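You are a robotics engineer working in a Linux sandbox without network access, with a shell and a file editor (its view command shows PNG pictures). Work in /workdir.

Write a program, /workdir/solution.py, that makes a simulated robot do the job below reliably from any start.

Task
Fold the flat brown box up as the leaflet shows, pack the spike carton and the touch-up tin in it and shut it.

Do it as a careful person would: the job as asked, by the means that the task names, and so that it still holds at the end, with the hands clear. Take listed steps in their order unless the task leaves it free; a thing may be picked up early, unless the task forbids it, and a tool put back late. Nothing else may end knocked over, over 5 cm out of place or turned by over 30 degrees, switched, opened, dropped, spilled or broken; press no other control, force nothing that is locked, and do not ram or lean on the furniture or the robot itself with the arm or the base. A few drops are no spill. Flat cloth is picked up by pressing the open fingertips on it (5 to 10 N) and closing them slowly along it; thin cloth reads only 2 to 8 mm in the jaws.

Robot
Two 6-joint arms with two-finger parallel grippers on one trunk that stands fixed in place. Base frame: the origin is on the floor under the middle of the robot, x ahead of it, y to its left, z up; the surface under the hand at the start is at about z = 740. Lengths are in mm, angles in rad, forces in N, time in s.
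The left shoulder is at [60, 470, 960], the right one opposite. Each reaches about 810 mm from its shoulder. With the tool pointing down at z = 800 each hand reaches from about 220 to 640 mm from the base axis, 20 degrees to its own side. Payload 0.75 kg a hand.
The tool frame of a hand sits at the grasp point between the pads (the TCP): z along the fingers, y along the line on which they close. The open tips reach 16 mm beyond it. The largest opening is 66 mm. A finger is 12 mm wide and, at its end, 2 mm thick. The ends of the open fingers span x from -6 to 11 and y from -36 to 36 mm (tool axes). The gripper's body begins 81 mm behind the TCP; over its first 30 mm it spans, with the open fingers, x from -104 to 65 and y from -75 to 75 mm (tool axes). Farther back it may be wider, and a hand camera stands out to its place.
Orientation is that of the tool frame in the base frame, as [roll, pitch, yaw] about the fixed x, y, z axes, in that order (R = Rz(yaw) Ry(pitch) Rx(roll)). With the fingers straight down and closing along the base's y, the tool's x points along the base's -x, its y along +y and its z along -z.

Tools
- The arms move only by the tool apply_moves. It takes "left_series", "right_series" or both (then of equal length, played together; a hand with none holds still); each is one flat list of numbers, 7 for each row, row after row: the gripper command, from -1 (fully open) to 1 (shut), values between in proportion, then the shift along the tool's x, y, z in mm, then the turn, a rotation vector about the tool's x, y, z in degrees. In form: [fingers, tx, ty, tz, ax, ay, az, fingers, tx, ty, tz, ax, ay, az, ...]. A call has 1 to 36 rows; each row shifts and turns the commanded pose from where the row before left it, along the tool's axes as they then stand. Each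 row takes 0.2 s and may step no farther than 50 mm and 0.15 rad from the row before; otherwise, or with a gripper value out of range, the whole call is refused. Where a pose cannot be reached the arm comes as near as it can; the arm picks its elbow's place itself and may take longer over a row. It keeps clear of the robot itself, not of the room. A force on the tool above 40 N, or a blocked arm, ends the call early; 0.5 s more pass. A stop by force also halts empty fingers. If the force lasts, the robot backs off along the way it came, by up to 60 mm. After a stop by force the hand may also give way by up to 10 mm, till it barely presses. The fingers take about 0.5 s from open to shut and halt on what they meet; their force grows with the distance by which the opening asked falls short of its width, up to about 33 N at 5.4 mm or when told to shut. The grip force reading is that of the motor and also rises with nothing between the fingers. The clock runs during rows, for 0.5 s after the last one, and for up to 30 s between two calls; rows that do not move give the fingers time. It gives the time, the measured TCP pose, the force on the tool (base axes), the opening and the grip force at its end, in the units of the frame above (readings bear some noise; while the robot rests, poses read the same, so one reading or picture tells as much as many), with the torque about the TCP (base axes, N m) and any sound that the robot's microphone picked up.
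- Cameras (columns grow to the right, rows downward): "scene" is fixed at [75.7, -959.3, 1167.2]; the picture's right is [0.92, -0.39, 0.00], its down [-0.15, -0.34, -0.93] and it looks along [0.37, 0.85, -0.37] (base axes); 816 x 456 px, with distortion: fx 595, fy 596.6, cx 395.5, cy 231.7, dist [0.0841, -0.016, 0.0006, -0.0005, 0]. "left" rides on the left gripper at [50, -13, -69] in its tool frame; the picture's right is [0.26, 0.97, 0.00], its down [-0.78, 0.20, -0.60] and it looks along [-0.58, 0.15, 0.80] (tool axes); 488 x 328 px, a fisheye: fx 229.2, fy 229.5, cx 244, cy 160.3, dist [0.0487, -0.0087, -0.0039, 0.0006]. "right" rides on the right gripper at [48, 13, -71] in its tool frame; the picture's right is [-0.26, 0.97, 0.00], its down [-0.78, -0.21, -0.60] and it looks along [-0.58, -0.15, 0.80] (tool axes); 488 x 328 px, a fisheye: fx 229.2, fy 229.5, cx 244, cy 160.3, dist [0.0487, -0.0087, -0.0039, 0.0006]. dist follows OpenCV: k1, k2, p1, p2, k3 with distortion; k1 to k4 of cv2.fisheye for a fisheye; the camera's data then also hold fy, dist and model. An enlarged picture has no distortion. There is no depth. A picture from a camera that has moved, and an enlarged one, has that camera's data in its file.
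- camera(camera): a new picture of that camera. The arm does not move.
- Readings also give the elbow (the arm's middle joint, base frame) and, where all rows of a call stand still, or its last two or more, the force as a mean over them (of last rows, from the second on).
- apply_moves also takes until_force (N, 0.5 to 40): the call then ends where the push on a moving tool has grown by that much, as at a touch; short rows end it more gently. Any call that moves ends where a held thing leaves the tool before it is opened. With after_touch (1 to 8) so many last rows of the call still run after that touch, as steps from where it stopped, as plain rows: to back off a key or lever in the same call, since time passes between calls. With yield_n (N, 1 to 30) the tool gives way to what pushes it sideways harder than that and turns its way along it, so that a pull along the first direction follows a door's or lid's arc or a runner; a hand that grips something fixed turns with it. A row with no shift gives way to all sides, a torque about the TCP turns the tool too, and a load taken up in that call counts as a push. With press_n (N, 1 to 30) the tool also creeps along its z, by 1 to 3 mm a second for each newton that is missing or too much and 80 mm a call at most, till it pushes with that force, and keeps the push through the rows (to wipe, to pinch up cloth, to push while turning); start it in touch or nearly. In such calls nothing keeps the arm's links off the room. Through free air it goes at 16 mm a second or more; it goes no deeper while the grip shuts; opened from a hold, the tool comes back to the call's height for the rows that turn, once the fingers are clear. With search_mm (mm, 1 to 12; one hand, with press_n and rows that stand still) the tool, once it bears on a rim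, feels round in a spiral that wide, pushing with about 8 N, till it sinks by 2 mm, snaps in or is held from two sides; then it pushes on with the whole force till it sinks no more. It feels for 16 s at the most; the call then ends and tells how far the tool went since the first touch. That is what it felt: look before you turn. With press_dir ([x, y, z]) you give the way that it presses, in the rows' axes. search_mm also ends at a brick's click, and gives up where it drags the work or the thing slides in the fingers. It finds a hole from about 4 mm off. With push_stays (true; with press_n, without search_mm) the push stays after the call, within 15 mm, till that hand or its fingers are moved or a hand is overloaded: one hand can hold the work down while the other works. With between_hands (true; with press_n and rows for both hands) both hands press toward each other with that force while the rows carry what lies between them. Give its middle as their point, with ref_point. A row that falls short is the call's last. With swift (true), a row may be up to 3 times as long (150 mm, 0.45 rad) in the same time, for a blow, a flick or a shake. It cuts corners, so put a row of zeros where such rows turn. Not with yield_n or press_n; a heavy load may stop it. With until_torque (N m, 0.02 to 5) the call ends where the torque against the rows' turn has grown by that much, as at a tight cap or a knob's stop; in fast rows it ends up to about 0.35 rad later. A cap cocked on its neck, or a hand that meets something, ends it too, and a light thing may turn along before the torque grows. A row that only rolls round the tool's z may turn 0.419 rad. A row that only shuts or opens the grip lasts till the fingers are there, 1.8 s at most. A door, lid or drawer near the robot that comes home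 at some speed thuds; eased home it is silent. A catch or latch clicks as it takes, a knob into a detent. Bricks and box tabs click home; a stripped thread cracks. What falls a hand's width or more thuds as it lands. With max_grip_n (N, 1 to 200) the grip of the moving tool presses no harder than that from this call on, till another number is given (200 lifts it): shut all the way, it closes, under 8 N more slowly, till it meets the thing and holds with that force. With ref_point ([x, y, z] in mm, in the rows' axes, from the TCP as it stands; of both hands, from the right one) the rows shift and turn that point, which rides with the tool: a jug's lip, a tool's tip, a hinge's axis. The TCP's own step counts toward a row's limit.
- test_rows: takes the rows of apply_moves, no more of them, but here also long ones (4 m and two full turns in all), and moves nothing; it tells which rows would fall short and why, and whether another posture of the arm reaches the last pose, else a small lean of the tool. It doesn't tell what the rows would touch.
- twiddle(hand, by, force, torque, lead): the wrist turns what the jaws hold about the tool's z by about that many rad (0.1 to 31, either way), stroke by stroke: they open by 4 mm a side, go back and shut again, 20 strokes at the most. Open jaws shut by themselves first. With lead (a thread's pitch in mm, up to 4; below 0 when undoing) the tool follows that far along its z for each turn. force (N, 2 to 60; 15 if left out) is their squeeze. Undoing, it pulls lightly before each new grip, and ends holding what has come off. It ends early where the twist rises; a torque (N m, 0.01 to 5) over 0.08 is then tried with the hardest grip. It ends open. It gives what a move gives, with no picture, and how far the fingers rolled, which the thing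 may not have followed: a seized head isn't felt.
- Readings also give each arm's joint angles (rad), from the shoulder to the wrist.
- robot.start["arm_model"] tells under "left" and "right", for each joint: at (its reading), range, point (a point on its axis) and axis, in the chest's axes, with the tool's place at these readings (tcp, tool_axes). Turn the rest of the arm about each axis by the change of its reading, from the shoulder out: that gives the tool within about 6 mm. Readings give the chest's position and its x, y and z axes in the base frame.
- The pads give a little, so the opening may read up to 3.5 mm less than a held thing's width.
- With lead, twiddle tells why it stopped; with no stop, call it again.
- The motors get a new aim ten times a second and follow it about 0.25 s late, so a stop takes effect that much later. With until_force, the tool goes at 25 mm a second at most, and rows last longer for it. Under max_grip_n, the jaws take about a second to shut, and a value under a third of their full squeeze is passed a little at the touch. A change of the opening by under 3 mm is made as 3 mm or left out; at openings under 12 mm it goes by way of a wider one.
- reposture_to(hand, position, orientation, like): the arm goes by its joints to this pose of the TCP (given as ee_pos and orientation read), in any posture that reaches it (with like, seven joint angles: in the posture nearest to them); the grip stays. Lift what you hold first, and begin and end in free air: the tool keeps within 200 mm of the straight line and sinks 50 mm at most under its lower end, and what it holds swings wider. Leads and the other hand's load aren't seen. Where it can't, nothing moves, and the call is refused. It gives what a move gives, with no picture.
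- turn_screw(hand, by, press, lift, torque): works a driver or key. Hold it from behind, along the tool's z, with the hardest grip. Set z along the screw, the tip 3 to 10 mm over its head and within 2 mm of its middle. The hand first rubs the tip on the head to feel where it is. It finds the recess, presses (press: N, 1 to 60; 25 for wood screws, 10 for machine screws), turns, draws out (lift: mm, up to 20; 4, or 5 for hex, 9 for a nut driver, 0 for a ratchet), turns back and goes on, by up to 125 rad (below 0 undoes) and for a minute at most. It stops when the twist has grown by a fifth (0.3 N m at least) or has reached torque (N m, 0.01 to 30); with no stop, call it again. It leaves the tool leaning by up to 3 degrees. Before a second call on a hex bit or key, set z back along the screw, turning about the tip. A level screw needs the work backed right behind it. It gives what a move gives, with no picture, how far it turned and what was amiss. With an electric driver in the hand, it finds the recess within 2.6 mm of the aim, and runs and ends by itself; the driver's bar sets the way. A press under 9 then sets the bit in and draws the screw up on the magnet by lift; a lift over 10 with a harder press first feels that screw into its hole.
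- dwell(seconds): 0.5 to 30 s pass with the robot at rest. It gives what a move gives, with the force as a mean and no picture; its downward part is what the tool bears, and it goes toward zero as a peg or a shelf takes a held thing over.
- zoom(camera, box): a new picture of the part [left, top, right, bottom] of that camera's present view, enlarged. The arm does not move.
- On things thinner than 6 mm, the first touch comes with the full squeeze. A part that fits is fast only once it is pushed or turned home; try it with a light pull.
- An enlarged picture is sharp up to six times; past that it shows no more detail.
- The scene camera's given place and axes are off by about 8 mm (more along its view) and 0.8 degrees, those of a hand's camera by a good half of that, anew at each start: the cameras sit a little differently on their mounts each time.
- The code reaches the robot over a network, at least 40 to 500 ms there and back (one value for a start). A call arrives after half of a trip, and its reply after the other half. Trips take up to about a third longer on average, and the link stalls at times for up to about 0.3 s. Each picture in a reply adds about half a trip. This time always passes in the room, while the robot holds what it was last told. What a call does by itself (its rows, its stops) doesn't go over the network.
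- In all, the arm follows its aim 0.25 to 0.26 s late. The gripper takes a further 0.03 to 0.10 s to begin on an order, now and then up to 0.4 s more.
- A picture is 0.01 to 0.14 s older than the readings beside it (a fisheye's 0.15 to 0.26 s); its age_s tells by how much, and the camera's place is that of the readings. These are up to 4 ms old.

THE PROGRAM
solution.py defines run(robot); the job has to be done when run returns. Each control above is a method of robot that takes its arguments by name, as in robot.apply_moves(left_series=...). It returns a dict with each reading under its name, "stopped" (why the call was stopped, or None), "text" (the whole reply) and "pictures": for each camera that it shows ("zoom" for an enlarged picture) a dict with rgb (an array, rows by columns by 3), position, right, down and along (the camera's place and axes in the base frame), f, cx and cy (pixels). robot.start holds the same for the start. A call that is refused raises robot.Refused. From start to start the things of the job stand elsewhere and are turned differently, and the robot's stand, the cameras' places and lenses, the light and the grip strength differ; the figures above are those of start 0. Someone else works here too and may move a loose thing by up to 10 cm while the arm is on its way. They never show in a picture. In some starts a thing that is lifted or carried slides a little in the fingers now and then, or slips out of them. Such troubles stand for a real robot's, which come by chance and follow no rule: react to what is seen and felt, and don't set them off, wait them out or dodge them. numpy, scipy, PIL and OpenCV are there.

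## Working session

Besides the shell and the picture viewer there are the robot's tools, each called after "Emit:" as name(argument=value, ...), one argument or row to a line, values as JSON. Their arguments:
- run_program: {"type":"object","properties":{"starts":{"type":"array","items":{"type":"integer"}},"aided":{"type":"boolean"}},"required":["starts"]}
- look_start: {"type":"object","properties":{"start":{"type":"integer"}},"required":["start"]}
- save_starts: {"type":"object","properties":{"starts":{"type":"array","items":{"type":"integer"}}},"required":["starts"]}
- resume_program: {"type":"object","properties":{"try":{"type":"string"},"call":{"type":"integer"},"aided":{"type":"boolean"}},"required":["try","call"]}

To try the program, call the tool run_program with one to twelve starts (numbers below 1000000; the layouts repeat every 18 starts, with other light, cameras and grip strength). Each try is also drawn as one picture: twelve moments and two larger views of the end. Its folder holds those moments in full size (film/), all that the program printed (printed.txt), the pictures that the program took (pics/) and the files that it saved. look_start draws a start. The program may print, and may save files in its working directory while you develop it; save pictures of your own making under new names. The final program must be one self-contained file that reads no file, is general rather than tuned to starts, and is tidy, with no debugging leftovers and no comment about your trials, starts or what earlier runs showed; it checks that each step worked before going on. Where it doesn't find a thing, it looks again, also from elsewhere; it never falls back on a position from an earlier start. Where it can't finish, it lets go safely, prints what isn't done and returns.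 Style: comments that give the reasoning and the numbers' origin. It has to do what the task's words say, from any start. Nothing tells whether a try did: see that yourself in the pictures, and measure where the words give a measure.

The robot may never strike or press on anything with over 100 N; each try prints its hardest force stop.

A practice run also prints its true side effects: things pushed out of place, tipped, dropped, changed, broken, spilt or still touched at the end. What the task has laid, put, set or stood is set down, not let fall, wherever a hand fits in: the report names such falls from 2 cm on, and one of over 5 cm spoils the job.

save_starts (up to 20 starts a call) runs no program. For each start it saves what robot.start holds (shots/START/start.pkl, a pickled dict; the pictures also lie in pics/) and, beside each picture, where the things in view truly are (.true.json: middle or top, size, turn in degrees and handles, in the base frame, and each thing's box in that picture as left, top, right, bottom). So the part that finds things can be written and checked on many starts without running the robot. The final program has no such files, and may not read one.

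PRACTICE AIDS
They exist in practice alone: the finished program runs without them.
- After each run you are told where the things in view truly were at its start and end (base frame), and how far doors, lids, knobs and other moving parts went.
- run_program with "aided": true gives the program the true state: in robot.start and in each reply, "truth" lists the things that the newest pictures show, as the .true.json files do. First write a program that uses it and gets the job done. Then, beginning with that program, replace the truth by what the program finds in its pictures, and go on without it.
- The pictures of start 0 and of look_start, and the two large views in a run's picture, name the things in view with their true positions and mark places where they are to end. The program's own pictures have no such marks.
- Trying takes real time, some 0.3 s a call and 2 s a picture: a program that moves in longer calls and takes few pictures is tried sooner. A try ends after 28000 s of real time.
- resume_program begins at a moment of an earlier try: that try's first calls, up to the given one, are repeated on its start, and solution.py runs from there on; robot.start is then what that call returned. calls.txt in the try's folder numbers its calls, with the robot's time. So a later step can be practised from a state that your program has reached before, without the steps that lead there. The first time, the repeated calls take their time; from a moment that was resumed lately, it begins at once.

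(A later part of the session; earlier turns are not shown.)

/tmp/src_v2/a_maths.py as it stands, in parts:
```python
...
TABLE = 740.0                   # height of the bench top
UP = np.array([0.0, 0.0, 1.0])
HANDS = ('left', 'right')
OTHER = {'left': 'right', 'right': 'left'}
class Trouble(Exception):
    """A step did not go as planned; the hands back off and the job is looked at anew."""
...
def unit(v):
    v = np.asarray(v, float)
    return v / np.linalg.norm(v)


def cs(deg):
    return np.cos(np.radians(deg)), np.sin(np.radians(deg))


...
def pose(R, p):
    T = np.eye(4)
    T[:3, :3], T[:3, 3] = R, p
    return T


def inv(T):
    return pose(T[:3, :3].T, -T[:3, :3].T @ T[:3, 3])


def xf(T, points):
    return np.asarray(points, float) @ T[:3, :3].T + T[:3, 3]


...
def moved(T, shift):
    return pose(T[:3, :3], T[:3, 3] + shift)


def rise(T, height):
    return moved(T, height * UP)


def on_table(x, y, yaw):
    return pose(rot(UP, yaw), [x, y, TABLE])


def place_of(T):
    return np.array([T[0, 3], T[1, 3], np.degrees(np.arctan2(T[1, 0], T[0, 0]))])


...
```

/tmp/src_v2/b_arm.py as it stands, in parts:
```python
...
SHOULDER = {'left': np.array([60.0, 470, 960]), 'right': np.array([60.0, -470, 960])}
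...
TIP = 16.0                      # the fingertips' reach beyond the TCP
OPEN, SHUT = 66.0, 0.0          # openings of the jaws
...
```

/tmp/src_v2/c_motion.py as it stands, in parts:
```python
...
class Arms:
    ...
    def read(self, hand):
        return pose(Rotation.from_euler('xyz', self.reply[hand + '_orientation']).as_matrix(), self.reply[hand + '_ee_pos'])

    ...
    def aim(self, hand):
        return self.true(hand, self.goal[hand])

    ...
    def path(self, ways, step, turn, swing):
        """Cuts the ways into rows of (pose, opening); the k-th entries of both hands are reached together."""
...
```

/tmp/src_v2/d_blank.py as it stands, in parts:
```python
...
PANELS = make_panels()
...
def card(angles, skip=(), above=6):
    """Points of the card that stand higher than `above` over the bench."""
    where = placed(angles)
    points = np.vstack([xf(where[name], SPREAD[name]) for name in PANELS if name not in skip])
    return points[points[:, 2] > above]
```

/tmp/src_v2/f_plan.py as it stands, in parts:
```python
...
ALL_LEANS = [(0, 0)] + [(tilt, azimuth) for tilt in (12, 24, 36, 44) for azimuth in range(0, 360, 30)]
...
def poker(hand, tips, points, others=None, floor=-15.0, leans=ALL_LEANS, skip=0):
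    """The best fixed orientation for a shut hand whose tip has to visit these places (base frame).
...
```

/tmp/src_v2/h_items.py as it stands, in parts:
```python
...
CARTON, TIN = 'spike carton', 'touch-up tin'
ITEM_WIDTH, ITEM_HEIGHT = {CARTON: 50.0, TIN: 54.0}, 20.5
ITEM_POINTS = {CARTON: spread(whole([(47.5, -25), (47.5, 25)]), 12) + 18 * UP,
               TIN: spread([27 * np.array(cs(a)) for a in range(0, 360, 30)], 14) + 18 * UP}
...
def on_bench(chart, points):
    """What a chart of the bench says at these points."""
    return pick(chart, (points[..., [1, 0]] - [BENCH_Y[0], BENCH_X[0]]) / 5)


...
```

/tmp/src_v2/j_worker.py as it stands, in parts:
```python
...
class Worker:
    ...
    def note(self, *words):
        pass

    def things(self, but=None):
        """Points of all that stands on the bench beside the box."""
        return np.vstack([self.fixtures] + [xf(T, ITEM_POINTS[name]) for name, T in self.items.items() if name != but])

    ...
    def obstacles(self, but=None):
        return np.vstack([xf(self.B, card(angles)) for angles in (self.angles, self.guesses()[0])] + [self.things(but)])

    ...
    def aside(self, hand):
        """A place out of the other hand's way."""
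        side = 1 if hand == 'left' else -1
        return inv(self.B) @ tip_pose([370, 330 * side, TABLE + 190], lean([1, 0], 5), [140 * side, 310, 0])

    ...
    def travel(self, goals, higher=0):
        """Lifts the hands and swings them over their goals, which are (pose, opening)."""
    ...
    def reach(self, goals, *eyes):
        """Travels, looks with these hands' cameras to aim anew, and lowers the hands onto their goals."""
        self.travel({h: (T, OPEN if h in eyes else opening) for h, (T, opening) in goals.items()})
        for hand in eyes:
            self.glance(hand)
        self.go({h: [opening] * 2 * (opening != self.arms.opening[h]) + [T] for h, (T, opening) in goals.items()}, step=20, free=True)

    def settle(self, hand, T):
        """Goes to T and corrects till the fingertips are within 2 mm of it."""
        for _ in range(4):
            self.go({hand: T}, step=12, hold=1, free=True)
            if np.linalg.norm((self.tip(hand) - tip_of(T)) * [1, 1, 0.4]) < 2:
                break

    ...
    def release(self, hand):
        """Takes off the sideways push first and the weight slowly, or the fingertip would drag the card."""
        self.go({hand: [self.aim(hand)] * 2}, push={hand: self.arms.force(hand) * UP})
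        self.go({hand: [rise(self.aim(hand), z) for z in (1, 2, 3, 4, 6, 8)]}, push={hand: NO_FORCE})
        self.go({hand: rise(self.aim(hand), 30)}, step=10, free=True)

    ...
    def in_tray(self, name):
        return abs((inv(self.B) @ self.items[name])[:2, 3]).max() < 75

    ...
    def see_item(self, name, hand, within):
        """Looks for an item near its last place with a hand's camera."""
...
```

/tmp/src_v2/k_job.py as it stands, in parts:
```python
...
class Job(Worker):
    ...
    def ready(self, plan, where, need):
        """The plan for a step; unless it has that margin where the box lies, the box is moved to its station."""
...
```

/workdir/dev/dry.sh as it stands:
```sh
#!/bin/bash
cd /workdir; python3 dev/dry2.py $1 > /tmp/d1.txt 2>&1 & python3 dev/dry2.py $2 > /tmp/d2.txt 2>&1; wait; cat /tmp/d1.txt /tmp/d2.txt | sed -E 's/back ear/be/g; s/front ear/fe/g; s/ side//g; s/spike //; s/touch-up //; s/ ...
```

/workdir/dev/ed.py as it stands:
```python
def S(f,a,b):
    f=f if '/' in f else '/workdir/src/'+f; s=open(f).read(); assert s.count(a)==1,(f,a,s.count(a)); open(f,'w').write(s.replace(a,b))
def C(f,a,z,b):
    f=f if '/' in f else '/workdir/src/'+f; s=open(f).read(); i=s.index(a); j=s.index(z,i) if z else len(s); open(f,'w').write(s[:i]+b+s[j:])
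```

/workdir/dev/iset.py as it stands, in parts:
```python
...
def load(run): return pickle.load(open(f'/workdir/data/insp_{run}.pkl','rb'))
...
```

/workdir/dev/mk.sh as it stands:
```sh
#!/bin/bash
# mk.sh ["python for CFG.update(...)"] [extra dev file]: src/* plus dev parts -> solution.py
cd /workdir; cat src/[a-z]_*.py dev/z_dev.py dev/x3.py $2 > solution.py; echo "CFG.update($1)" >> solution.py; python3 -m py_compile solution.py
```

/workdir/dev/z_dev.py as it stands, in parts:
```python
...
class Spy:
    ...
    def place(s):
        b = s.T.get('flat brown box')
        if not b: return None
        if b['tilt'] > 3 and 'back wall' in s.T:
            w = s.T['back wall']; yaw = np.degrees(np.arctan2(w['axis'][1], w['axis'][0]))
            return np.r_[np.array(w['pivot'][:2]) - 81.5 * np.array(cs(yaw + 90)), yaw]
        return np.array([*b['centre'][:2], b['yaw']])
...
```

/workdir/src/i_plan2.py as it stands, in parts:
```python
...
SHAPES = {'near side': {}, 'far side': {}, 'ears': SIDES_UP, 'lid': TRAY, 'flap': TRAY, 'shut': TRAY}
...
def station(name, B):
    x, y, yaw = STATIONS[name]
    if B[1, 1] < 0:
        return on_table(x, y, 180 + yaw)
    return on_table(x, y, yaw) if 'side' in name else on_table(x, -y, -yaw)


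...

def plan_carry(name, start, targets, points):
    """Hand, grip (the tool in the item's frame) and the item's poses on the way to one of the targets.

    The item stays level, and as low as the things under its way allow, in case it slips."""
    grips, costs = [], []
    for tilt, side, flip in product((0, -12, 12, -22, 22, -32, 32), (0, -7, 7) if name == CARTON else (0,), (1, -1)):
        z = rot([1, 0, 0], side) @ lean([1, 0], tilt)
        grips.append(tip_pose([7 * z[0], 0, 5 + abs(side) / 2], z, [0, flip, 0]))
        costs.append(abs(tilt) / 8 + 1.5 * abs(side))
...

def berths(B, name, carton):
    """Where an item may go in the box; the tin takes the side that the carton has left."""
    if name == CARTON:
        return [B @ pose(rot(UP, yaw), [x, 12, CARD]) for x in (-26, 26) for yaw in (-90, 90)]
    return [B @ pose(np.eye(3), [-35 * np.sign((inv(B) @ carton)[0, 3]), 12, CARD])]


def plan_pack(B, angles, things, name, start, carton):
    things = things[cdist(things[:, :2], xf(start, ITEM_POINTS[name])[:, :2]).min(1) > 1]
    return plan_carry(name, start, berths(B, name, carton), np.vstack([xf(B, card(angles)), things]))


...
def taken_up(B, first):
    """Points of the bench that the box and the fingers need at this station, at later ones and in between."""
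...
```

```bash
cd /workdir; python3 - <<'P'
exec(open('/workdir/dev/ed.py').read())
S('i_plan2.py',"""efforts.append(abs(turn) / 60 + 3 * abs(bow) + (path[:, 2].mean() - TABLE) / 15)""","""efforts.append(abs(turn) / 60 + 3 * abs(bow) + higher / 10 + (path[:, 2].mean() - TABLE) / 15)""")
S('i_plan2.py',"""def slack_chart(points):""",'''def plan_fetch(name, start, points, space, then):
    """Hand, orientation, spot on the item's top and the shift by which a shut fingertip draws it along.

    space: a chart that is above 0 where it may end; then: the margin for packing it from a place."""
    best, outline = (then(start) + 5, None), xf(start, ITEM_POINTS[name])
    leans = ALL_LEANS + [(52, azimuth) for azimuth in range(-90, 91, 15)]
    for azimuth, far in product(range(0, 360, 30), (40, 80, 130)):
        shift = far * np.r_[cs(azimuth), 0]
        clear = [cdist((outline + k * shift)[:, :2], points[:, :2]).min() for k in np.linspace(0, 1, 5)]
        if min(clear[1:]) < min(clear[0], 15) or on_bench(space, outline + shift).min() < 0:
            continue
        # Drawn by its leading end, the carton trails behind the fingertip instead of swinging round.
        spot = xf(start, [np.clip(shift @ start[:3, 0], -20, 20) * (name == CARTON), 0, ITEM_HEIGHT])
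        for hand in HANDS:
            k, R = poker(hand, [spot, spot + shift], [points] * 2, floor=max(best[0] - 5, -10), leans=leans)
            if R is not None:
                m = min(then(moved(start, shift)) - far / 60, k + 5)
                best = max(best, (m, (hand, R, spot, shift)), key=lambda entry: entry[0])
    return best


def slack_chart(points):''')
S('j_worker.py',"""    def make_room(self, first):""",'''    def fetch(self, name):
        """Draws an item nearer, by a fingertip on its top, if it can hardly be packed from where it lies."""
        home, start = station('shut', self.B), self.items[name]
        then = lambda place: plan_pack(home, self.angles, self.things(name), name, place, self.items[CARTON])[0]
        if self.in_tray(name) or then(start) > -3:
            return
        space = np.minimum(slack_chart(taken_up(self.B, 'shut')), self.bench - 12)
        plan = plan_fetch(name, start, self.obstacles(name), space, then)[1]
        if not plan:
            return
        hand, R, spot, shift = plan
        self.note('fetch', name, hand, spot, shift)
        over = lambda p, back: inv(self.B) @ pose(R, p + 10 * UP - (TIP + back) * R[:, 2])
        # From 40 mm back along the fingers the item shows between them.
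        self.travel({hand: (over(spot, 40), OPEN), OTHER[hand]: (self.aside(OTHER[hand]), OPEN)})
        self.settle(hand, over(spot, 40))
        if self.see_item(name, hand, 120) > 25:
            raise Trouble(f'the {name} has moved')
        spot, pull = spot + (self.items[name] - start)[:3, 3], self.B[:3, :3].T @ shift
        self.go({hand: [SHUT] * 3})
        self.settle(hand, over(spot, 0))
        self.go({hand: self.aim(hand)}, press=3, hold=6)
        self.note('felt', hand)
        self.go({hand: moved(self.aim(hand), pull)}, press=5, push={hand: 2 * unit(pull)}, step=6, hold=2)
        self.note('drawn', hand)
        self.items[name] = moved(self.items[name], shift)
        self.release(hand)
        self.go({hand: [OPEN] * 2 + [rise(over(spot + shift, 15), 25)]}, step=12, hold=1, free=True)
        self.see_item(name, hand, 140)

    def make_room(self, first):''')
S('k_job.py',"""            self.make_room('shut')
        self.ready(""","""            self.make_room('shut')
        self.fetch(name)
        self.ready(""")
S('k_job.py',"""            if m >= need and apart""","""            if m >= need + 10 * (self.tried // 2) and apart""")
P
cat > /tmp/pf.py <<'P'
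import sys,glob,time,pickle
exec(''.join(open(f).read() for f in sorted(glob.glob('src/[a-z]_*.py'))))
np.set_printoptions(precision=0,suppress=True,linewidth=200)
P_=pickle.load(open('/tmp/packs.pkl','rb')); BM=pickle.load(open('/workdir/dev/benches.pkl','rb'))
A=dict.fromkeys(PANELS,90.); A.update({'floor':0,'back':33,'lid':0,'flap':63,'wing+':99,'wing-':99,'back ear+':85,'back ear-':85})
def go(B,name,items,bench,fx):
    t=time.time(); th=np.vstack([fx]+[xf(T,ITEM_POINTS[k]) for k,T in items.items() if k!=name])
    home=station('shut',B); then=lambda p:plan_pack(home,A,th,name,p,items[CARTON])[0]
    m0=then(items[name])
    if m0>-3: return '%s%s ok %.0f'%(name[-3:],np.array(place_of(items[name])),m0)
    space=np.minimum(slack_chart(taken_up(B,'shut')),bench-12)
    m,plan=plan_fetch(name,items[name],np.vstack([xf(B,card(A)),th]),space,then)
    return '%s%s m0 %.0f -> %.0f %s %.1fs'%(name[-3:],np.array(place_of(items[name])),m0,m,plan and (plan[0],'lean %.0f'%np.degrees(np.arccos(-plan[1][2,2])),plan[3][:2]),time.time()-t)
if __name__=='__main__':
  print(sorted(BM))
  bench,fx=BM[17]
  for B in on_table(402,20,180),on_table(402,-20,0),on_table(398,-180,0):
    for c in (642,47,20),(660,0,20),(620,-60,90),(640,120,60):
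        print(go(B,CARTON,{CARTON:on_table(*c),TIN:on_table(228,149,0)},bench,fx))
P
python3 /tmp/pf.py
```

```text
[0, 1, 2, 3, 4, 5, 7, 8, 10, 11, 13, 14, 15, 16, 17]
ton[642.  47.  20.] m0 -15 -> -1 ('left', 'lean 52', array([ -65., -113.])) 1.8s
ton[660.   0.  20.] m0 -15 -> -10 None 0.6s
ton[620. -60.  90.] m0 -15 -> 5 ('right', 'lean 52', array([-69., -40.])) 2.5s
ton[640. 120.  60.] m0 -15 -> -10 None 0.8s
ton[642.  47.  20.] m0 -15 -> -3 ('left', 'lean 52', array([ -65., -113.])) 1.9s
ton[660.   0.  20.] m0 -15 -> -7 ('right', 'lean 52', array([-113.,   65.])) 0.6s
ton[620. -60.  90.] m0 -15 -> 11 ('right', 'lean 36', array([ -65., -113.])) 3.3s
ton[640. 120.  60.] m0 -15 -> -10 None 0.9s
ton[642.  47.  20.] m0 -15 -> -7 ('left', 'lean 52', array([-40.,  69.])) 1.0s
ton[660.   0.  20.] m0 -15 -> -10 None 0.3s
ton[620. -60.  90.] m0 -15 -> 11 ('right', 'lean 36', array([ -65., -113.])) 2.5s
ton[640. 120.  60.] m0 -15 -> -10 None 0.8s
```

```bash
cd /workdir; cat > /tmp/pf2.py <<'P'
exec(open('/tmp/pf.py').read().split("if __name__")[0])
bench,fx=BM[17]; B=on_table(402,20,180); th=np.vstack([fx,xf(on_table(228,149,0),ITEM_POINTS[TIN])])
sl=slack_chart(taken_up(B,'shut')); print(SHAPES['shut']); print('fx',fx.min(0),fx.max(0),len(fx))
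for y in range(160,-121,-40):
    row=[]
    for x in range(540,661,30):
        T=on_table(x,y,20); o=xf(T,ITEM_POINTS[CARTON])
        row.append('%4.0f/%3.0f/%3.0f'%(plan_pack(B,A,th,CARTON,T,T)[0],on_bench(sl,o).min(),on_bench(bench,o).min()))
    print('%4d'%y,*row)
P
python3 /tmp/pf2.py; grep -n "def bench_map" -A32 src/h_items.py
```

```text
{'side+': 90, 'side-': 90, 'front': 90, 'top': 90, 'inner': 90, 'front ear+': 90, 'front ear-': 90, 'back ear+': 90, 'back ear-': 90}
fx [ 670. -290.  770.] [755. 115. 835.] 71
 160   12/ 24/  0   11/ 50/  0    7/ 77/  0   -7/105/  0  -15/133/  0
 120   10/  5/ 15    1/ 36/ 15   -7/ 64/ 15  -15/ 92/ 15  -15/120/  0
  80   -1/ -3/ 55  -12/ 28/ 55  -15/ 57/ 52  -15/ 87/ 22  -15/117/  0
  40  -15/ -4/ 95  -15/ 27/ 77  -15/ 57/ 47  -15/ 87/ 17  -15/117/  0
   0    1/ -4/106  -15/ 27/ 77  -15/ 57/ 47  -15/ 87/ 17  -15/117/  0
 -40    1/ -4/ 93   -6/ 27/ 63   -3/ 57/ 34  -15/ 87/ 11  -15/117/  0
 -80    0/ -4/ 87   -4/ 27/ 57   -7/ 52/ 27   -3/ 79/  0  -15/105/  0
-120   -9/-21/ 91    4/  4/ 62    3/ 34/ 32    6/ 62/  2   -9/ 91/  0
82:def bench_map(views, covered):
83-    """For each cell its distance from the rim of the free bench, and points of the fixtures at that rim.
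84-
85-    covered: points of the box and the items, under which the bench is free too."""
86-    share, weight = from_above(views, BENCH_X, BENCH_Y, 0, bare)
87-    free, weight = np.uint8(share[..., 0] > 0.5 * share[..., 1]), weight * share[..., 1]
88-    for x, y, z in covered:
89-        cv2.circle(free, (round((y - BENCH_Y[0]) / 5), round((x - BENCH_X[0]) / 5)), 4 if z < TABLE + 6 else 6, 1, -1)
90-    _, labels, stats, _ = cv2.connectedComponentsWithStats(cv2.morphologyEx(free, cv2.MORPH_OPEN, np.ones((7, 7), np.uint8)))
91-    free = binary_fill_holes(labels == 1 + stats[1:, cv2.CC_STAT_AREA].argmax())
92-    # Beyond the bench's left end is air. The leaflet and the rack stand at the back; neither is tall at its foot.
93-    end = BENCH_Y[free[(BENCH_X > 300) & (BENCH_X < 550)].mean(0) > 0.5].max()
94-    x, y = np.meshgrid(BENCH_X, BENCH_Y, indexing='ij')
95-    depth = 5 * distance_transform_edt(~free) * ((x > 450) & (y < end - 30) & (weight > 1e-2))
96-    fixtures = [np.c_[x[ring], y[ring], np.full(ring.sum(), TABLE + z)][::3]
97-                for z, inside in ((30, 10), (95, 35)) for ring in [(depth >= inside) & (depth < inside + 5)]]
98-    return np.float32(5 * distance_transform_edt(np.pad(free, 1))[1:-1, 1:-1]), np.vstack(fixtures)
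```

```bash
cd /workdir; python3 - <<'P'
exec(open('/workdir/dev/ed.py').read())
C('i_plan2.py',"def plan_fetch(","def slack_chart(",'''def plan_fetch(name, start, points, allowed, then):
    """Hand, orientation, spot on the item's top and the shift by which a shut fingertip draws it along.

    allowed: whether the item may end at a place; then: the margin for packing it from there."""
    best, outline = (then(start) + 5, None), xf(start, ITEM_POINTS[name])
    leans = ALL_LEANS + [(52, azimuth) for azimuth in range(-90, 91, 15)]
    for far, azimuth in product((130, 100, 70, 40), range(0, 360, 15)):
        shift = far * np.r_[cs(azimuth), 0]
        clear = [cdist((outline + k * shift)[:, :2], points[:, :2]).min() for k in np.linspace(0, 1, 5)]
        if min(clear[1:]) < min(clear[0], 15) or not allowed(moved(start, shift)):
            continue
        for hand in HANDS:
            # The carton's nearer end is 25 mm easier to reach.
            spot = xf(start, [np.clip(xf(inv(start), SHOULDER[hand])[0] / 15, -25, 25) * (name == CARTON), 0, ITEM_HEIGHT])
            k, R = poker(hand, [spot, spot + shift], [points] * 2, floor=max(best[0] - 10, -10), leans=leans)
            if R is not None:
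                m = min(then(moved(start, shift)), k + 10, 10) - far / 60
                best = max(best, (m, (hand, R, spot, shift)), key=lambda entry: entry[0])
    return best


''')
S('j_worker.py',"""        space = np.minimum(slack_chart(taken_up(self.B, 'shut')), self.bench - 12)
        plan = plan_fetch(name, start, self.obstacles(name), space, then)[1]
""","""        slack = slack_chart(taken_up(self.B, 'shut'))
        allowed = lambda place: on_bench(slack, xf(place, ITEM_POINTS[name])).min() > 3 and on_bench(self.bench, place[:3, 3]) > 35
        plan = plan_fetch(name, start, self.obstacles(name), allowed, then)[1]
""")
P
grep -c "def slack_chart" src/i_plan2.py; cat > /tmp/pf.py <<'P'
import sys,glob,time,pickle
exec(''.join(open(f).read() for f in sorted(glob.glob('src/[a-z]_*.py'))))
np.set_printoptions(precision=0,suppress=True,linewidth=200)
BM=pickle.load(open('/workdir/dev/benches.pkl','rb'))
A=dict.fromkeys(PANELS,90.); A.update({'floor':0,'back':33,'lid':0,'flap':63,'wing+':99,'wing-':99,'back ear+':85,'back ear-':85})
def go(B,name,items,bench,fx):
    t=time.time(); th=np.vstack([fx]+[xf(T,ITEM_POINTS[k]) for k,T in items.items() if k!=name])
    home=station('shut',B); then=lambda p:plan_pack(home,A,th,name,p,items[CARTON])[0]
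    m0=then(items[name])
    if m0>-3: return 'ok%.0f'%m0
    slack=slack_chart(taken_up(B,'shut'))
    allowed = lambda place: on_bench(slack, xf(place, ITEM_POINTS[name])).min() > 3 and on_bench(bench, place[:3, 3]) > 35
    m,plan=plan_fetch(name,items[name],np.vstack([xf(B,card(A)),th]),allowed,then)
    return '%.0f>%s'%(m0,'NONE' if not plan else '%.0f%s%.0fs'%(then(moved(items[name],plan[3])),plan[0][0],time.time()-t))
for lay,name,p,other,B in [(17,CARTON,(564,74,20),(228,149,0),on_table(402,20,180)),(5,TIN,(600,105,0),(430,32,90),on_table(402,20,180)),(4,CARTON,(624,221,93),(264,330,0),on_table(402,-20,0)),(6,TIN,(631,266,0),(428,-8,90),on_table(402,-20,0)),(14,CARTON,(605,207,147),(250,250,0),on_table(402,20,180))][int(sys.argv[1])::2]:
    bench,fx=BM.get(lay,BM[4]); row=[]
    for far in 50,90:
      for az in range(0,360,45):
        T=moved(on_table(*p),far*np.r_[cs(az),0]); o=xf(T,ITEM_POINTS[name])
        if on_bench(bench,o).min()<=0 and on_bench(bench,T[:3,3])<20 or o[:,0].min()<495: continue
        row.append(str(T[:2,3])+go(B,name,{name:T,(TIN if name==CARTON else CARTON):on_table(*other)},bench,fx))
    print(lay,name[-3:],*row,flush=True)
P
python3 /tmp/pf.py 0 > /tmp/o1 & python3 /tmp/pf.py 1 > /tmp/o2; wait; cat /tmp/o1 /tmp/o2 | sed -E 's/\. +/,/g; s/\.\]/]/g'
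```

```text
1
17 ton [614,74]-15>6l6s [599,109]-9>7l6s [564,124]ok6 [564,24]-15>6l11s [599,39]-15>9l10s [654,74]-15>10l5s [628,138]-15>10l5s [564,-16]-9>6l10s [628,10]-15>9l8s
4 ton [674,221]-15>10l14s [659,256]-15>10l19s [624,271]ok10 [589,256]ok11 [574,221]ok10 [589,186]ok9 [624,171]ok-1 [659,186]-15>11l12s [714,221]-15>NONE [688,285]-15>10l20s [624,311]ok10 [560,285]ok10 [534,221]ok3 [560,157]ok10 [624,131]-10>10l10s
14 ton [655,207]ok1 [640,242]ok9 [605,257]ok12 [570,242]ok13 [555,207]ok13 [570,172]ok12 [605,157]ok4 [640,172]ok1 [695,207]-15>12l17s [669,271]-6>12l16s [605,297]ok14 [605,117]ok0 [669,143]-13>12l16s
5 tin [650,105]ok0 [635,140]ok11 [600,155]ok17 [565,140]ok20 [550,105]ok18 [565,70]ok15 [600,55]ok5 [635,70]-15>10l29s [690,105]-15>10l13s [664,169]ok5 [600,195]ok20 [536,169]ok21 [536,41]ok2 [600,15]-15>10l39s [664,41]-15>5l4s
6 tin [681,266]-7>11l53s [666,301]ok3 [631,316]ok17 [596,301]ok19 [581,266]ok18 [596,231]ok17 [631,216]ok10 [666,231]ok3 [721,266]-15>NONE [695,330]-15>12l40s [631,356]ok17 [567,330]ok18 [541,266]ok16 [567,202]ok15 [631,176]ok9 [695,202]-15>11l33s
```

```bash
cd /workdir; python3 - <<'P'
exec(open('/workdir/dev/ed.py').read())
S('i_plan2.py',"""    for far, azimuth in product((130, 100, 70, 40), range(0, 360, 15)):
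        shift = far * np.r_[cs(azimuth), 0]
""","""    for far, azimuth in product((40, 70, 100, 130), range(0, 360, 15)):
        if best[0] > 5:
            break
        shift = far * np.r_[cs(azimuth), 0]
""")
S('i_plan2.py',"""                m = min(then(moved(start, shift)), k + 10, 10) - far / 60
                best = max(best, (m, (hand, R, spot, shift)), key=lambda entry: entry[0])
""","""                best = max(best, (min(then(moved(start, shift)), k + 10), (hand, R, spot, shift)), key=lambda entry: entry[0])
""")
old=open('/tmp/src_v2/i_plan2.py').read(); old=old[old.index('def plan_carry'):old.index('def berths')].replace('def plan_carry','def old_carry')
open('/tmp/hookA.py','w').write(old+'''
def hook(s):
    key = np.round(s.spy.start['left_ee_pos'], 1).tolist(); c = s.items[CARTON][:2, 3]
    go = s.go
    def stepwise(ways, **k):
        (h, w), = list(ways.items())[:1]
        if not (k.get('carrying') and isinstance(w, list) and len(w) > 3): return go(ways, **k)
        for T in w: go({h: T}, **{**k, 'free': False}); s.note('way', h)
    if key == KEY1030: globals()['plan_carry'] = old_carry; s.go = stepwise; log('OLD PLANNER')
    elif min(np.linalg.norm(c - p) for p in ((624, 221), (564, 74), (605, 207))) > 25:
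        orig = s.fetch; log('FORCED FETCH')
        def fetch(name):
            P = plan_pack; here = s.items[name]
            if s.tried == 0: globals()['plan_pack'] = lambda B, a, t, n, p, c: (-15, None) if p is here else P(B, a, t, n, p, c)
            try: orig(name)
            finally: globals()['plan_pack'] = P
        s.fetch = fetch
''')
P
```

```text
(no output)
```

Emit:
save_starts(
  starts=[1030],
)

```text
shots/1030: start.pkl, pics/000_scene.true.json, pics/000_right.true.json, pics/000_left.true.json
```

```bash
cd /workdir; python3 - <<'P'
import pickle,numpy as np
st=pickle.load(open('shots/1030/start.pkl','rb')); k=np.round(st['left_ee_pos'],1).tolist(); print(k)
s=open('/tmp/hookA.py').read().replace('key == KEY1030','np.abs(np.subtract(key, %s)).max() < 0.35'%k); open('/tmp/hookA.py','w').write(s)
P
dev/mk.sh "hook=hook" /tmp/hookA.py; dev/dry.sh 4,17 6,5 | cut -c1-900
```

```text
[471.6, 310.1, 987.7]
The box is packed and shut. 4|near: park tin 19 carryl(260,330,150) slide2 17|far: slide2 13|be-: slide2 18|be+: 29|fe-: 18|fe+: 18|prise: 35|front wall: 14|tabs: 30|back wall: slide2 20|wing-: 8|wing+: 11|flap: 22|lid up:|tabs again: 34|carton: 4 carryl(374,-3,90)|tin: 13 carryl(435,-3,180)|lid shut: 32 n390 cpu22
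The box is packed and shut. 17|near: park ton 8 carryl(575,135,0) park tin 14 carryl(240,130,30) slide2 11|far: slide2 13|be+: 20|be-: 23|fe+: slide2 4|fe-: 18|prise: 35|front wall: 14|tabs: 30|back wall: slide2 20|wing+: 0|wing-: 11|flap: 22|lid up:|tabs again: 34|carton: 10 carryl(374,3,-90)|tin: 15 carryl(435,3,150)|lid shut: 32 n404 cpu24
The box is packed and shut. 6|near: park ton 16 carryl(590,180,120) 18|far: slide2 13|be-: slide2 18|be+: 29|fe-: 18|fe+: 18|prise: 35|front wall: 14|tabs: 30|back wall: slide2 20|wing-: 8|wing+: 8|flap: 22|lid up:|tabs again: 34|carton: 10 carryl(374,-3,90)|tin: 15 carryl(435,-3,180)|lid shut: 32 n379 cpu19
The box is packed and shut. 5|near: park ton 19 carryl(530,180,-90) slide2 17|far: slide2 13|be+: 20|be-: 23|fe+: slide2 18|fe-: 18|prise: 35|front wall: 14|tabs: 30|back wall: slide2 20|wing+: 8|wing-: 11|flap: 22|lid up:|tabs again: 34|carton: 14 carryl(374,3,-90)|tin: 14 carryl(435,3,180)|lid shut: 32 n390 cpu22
```

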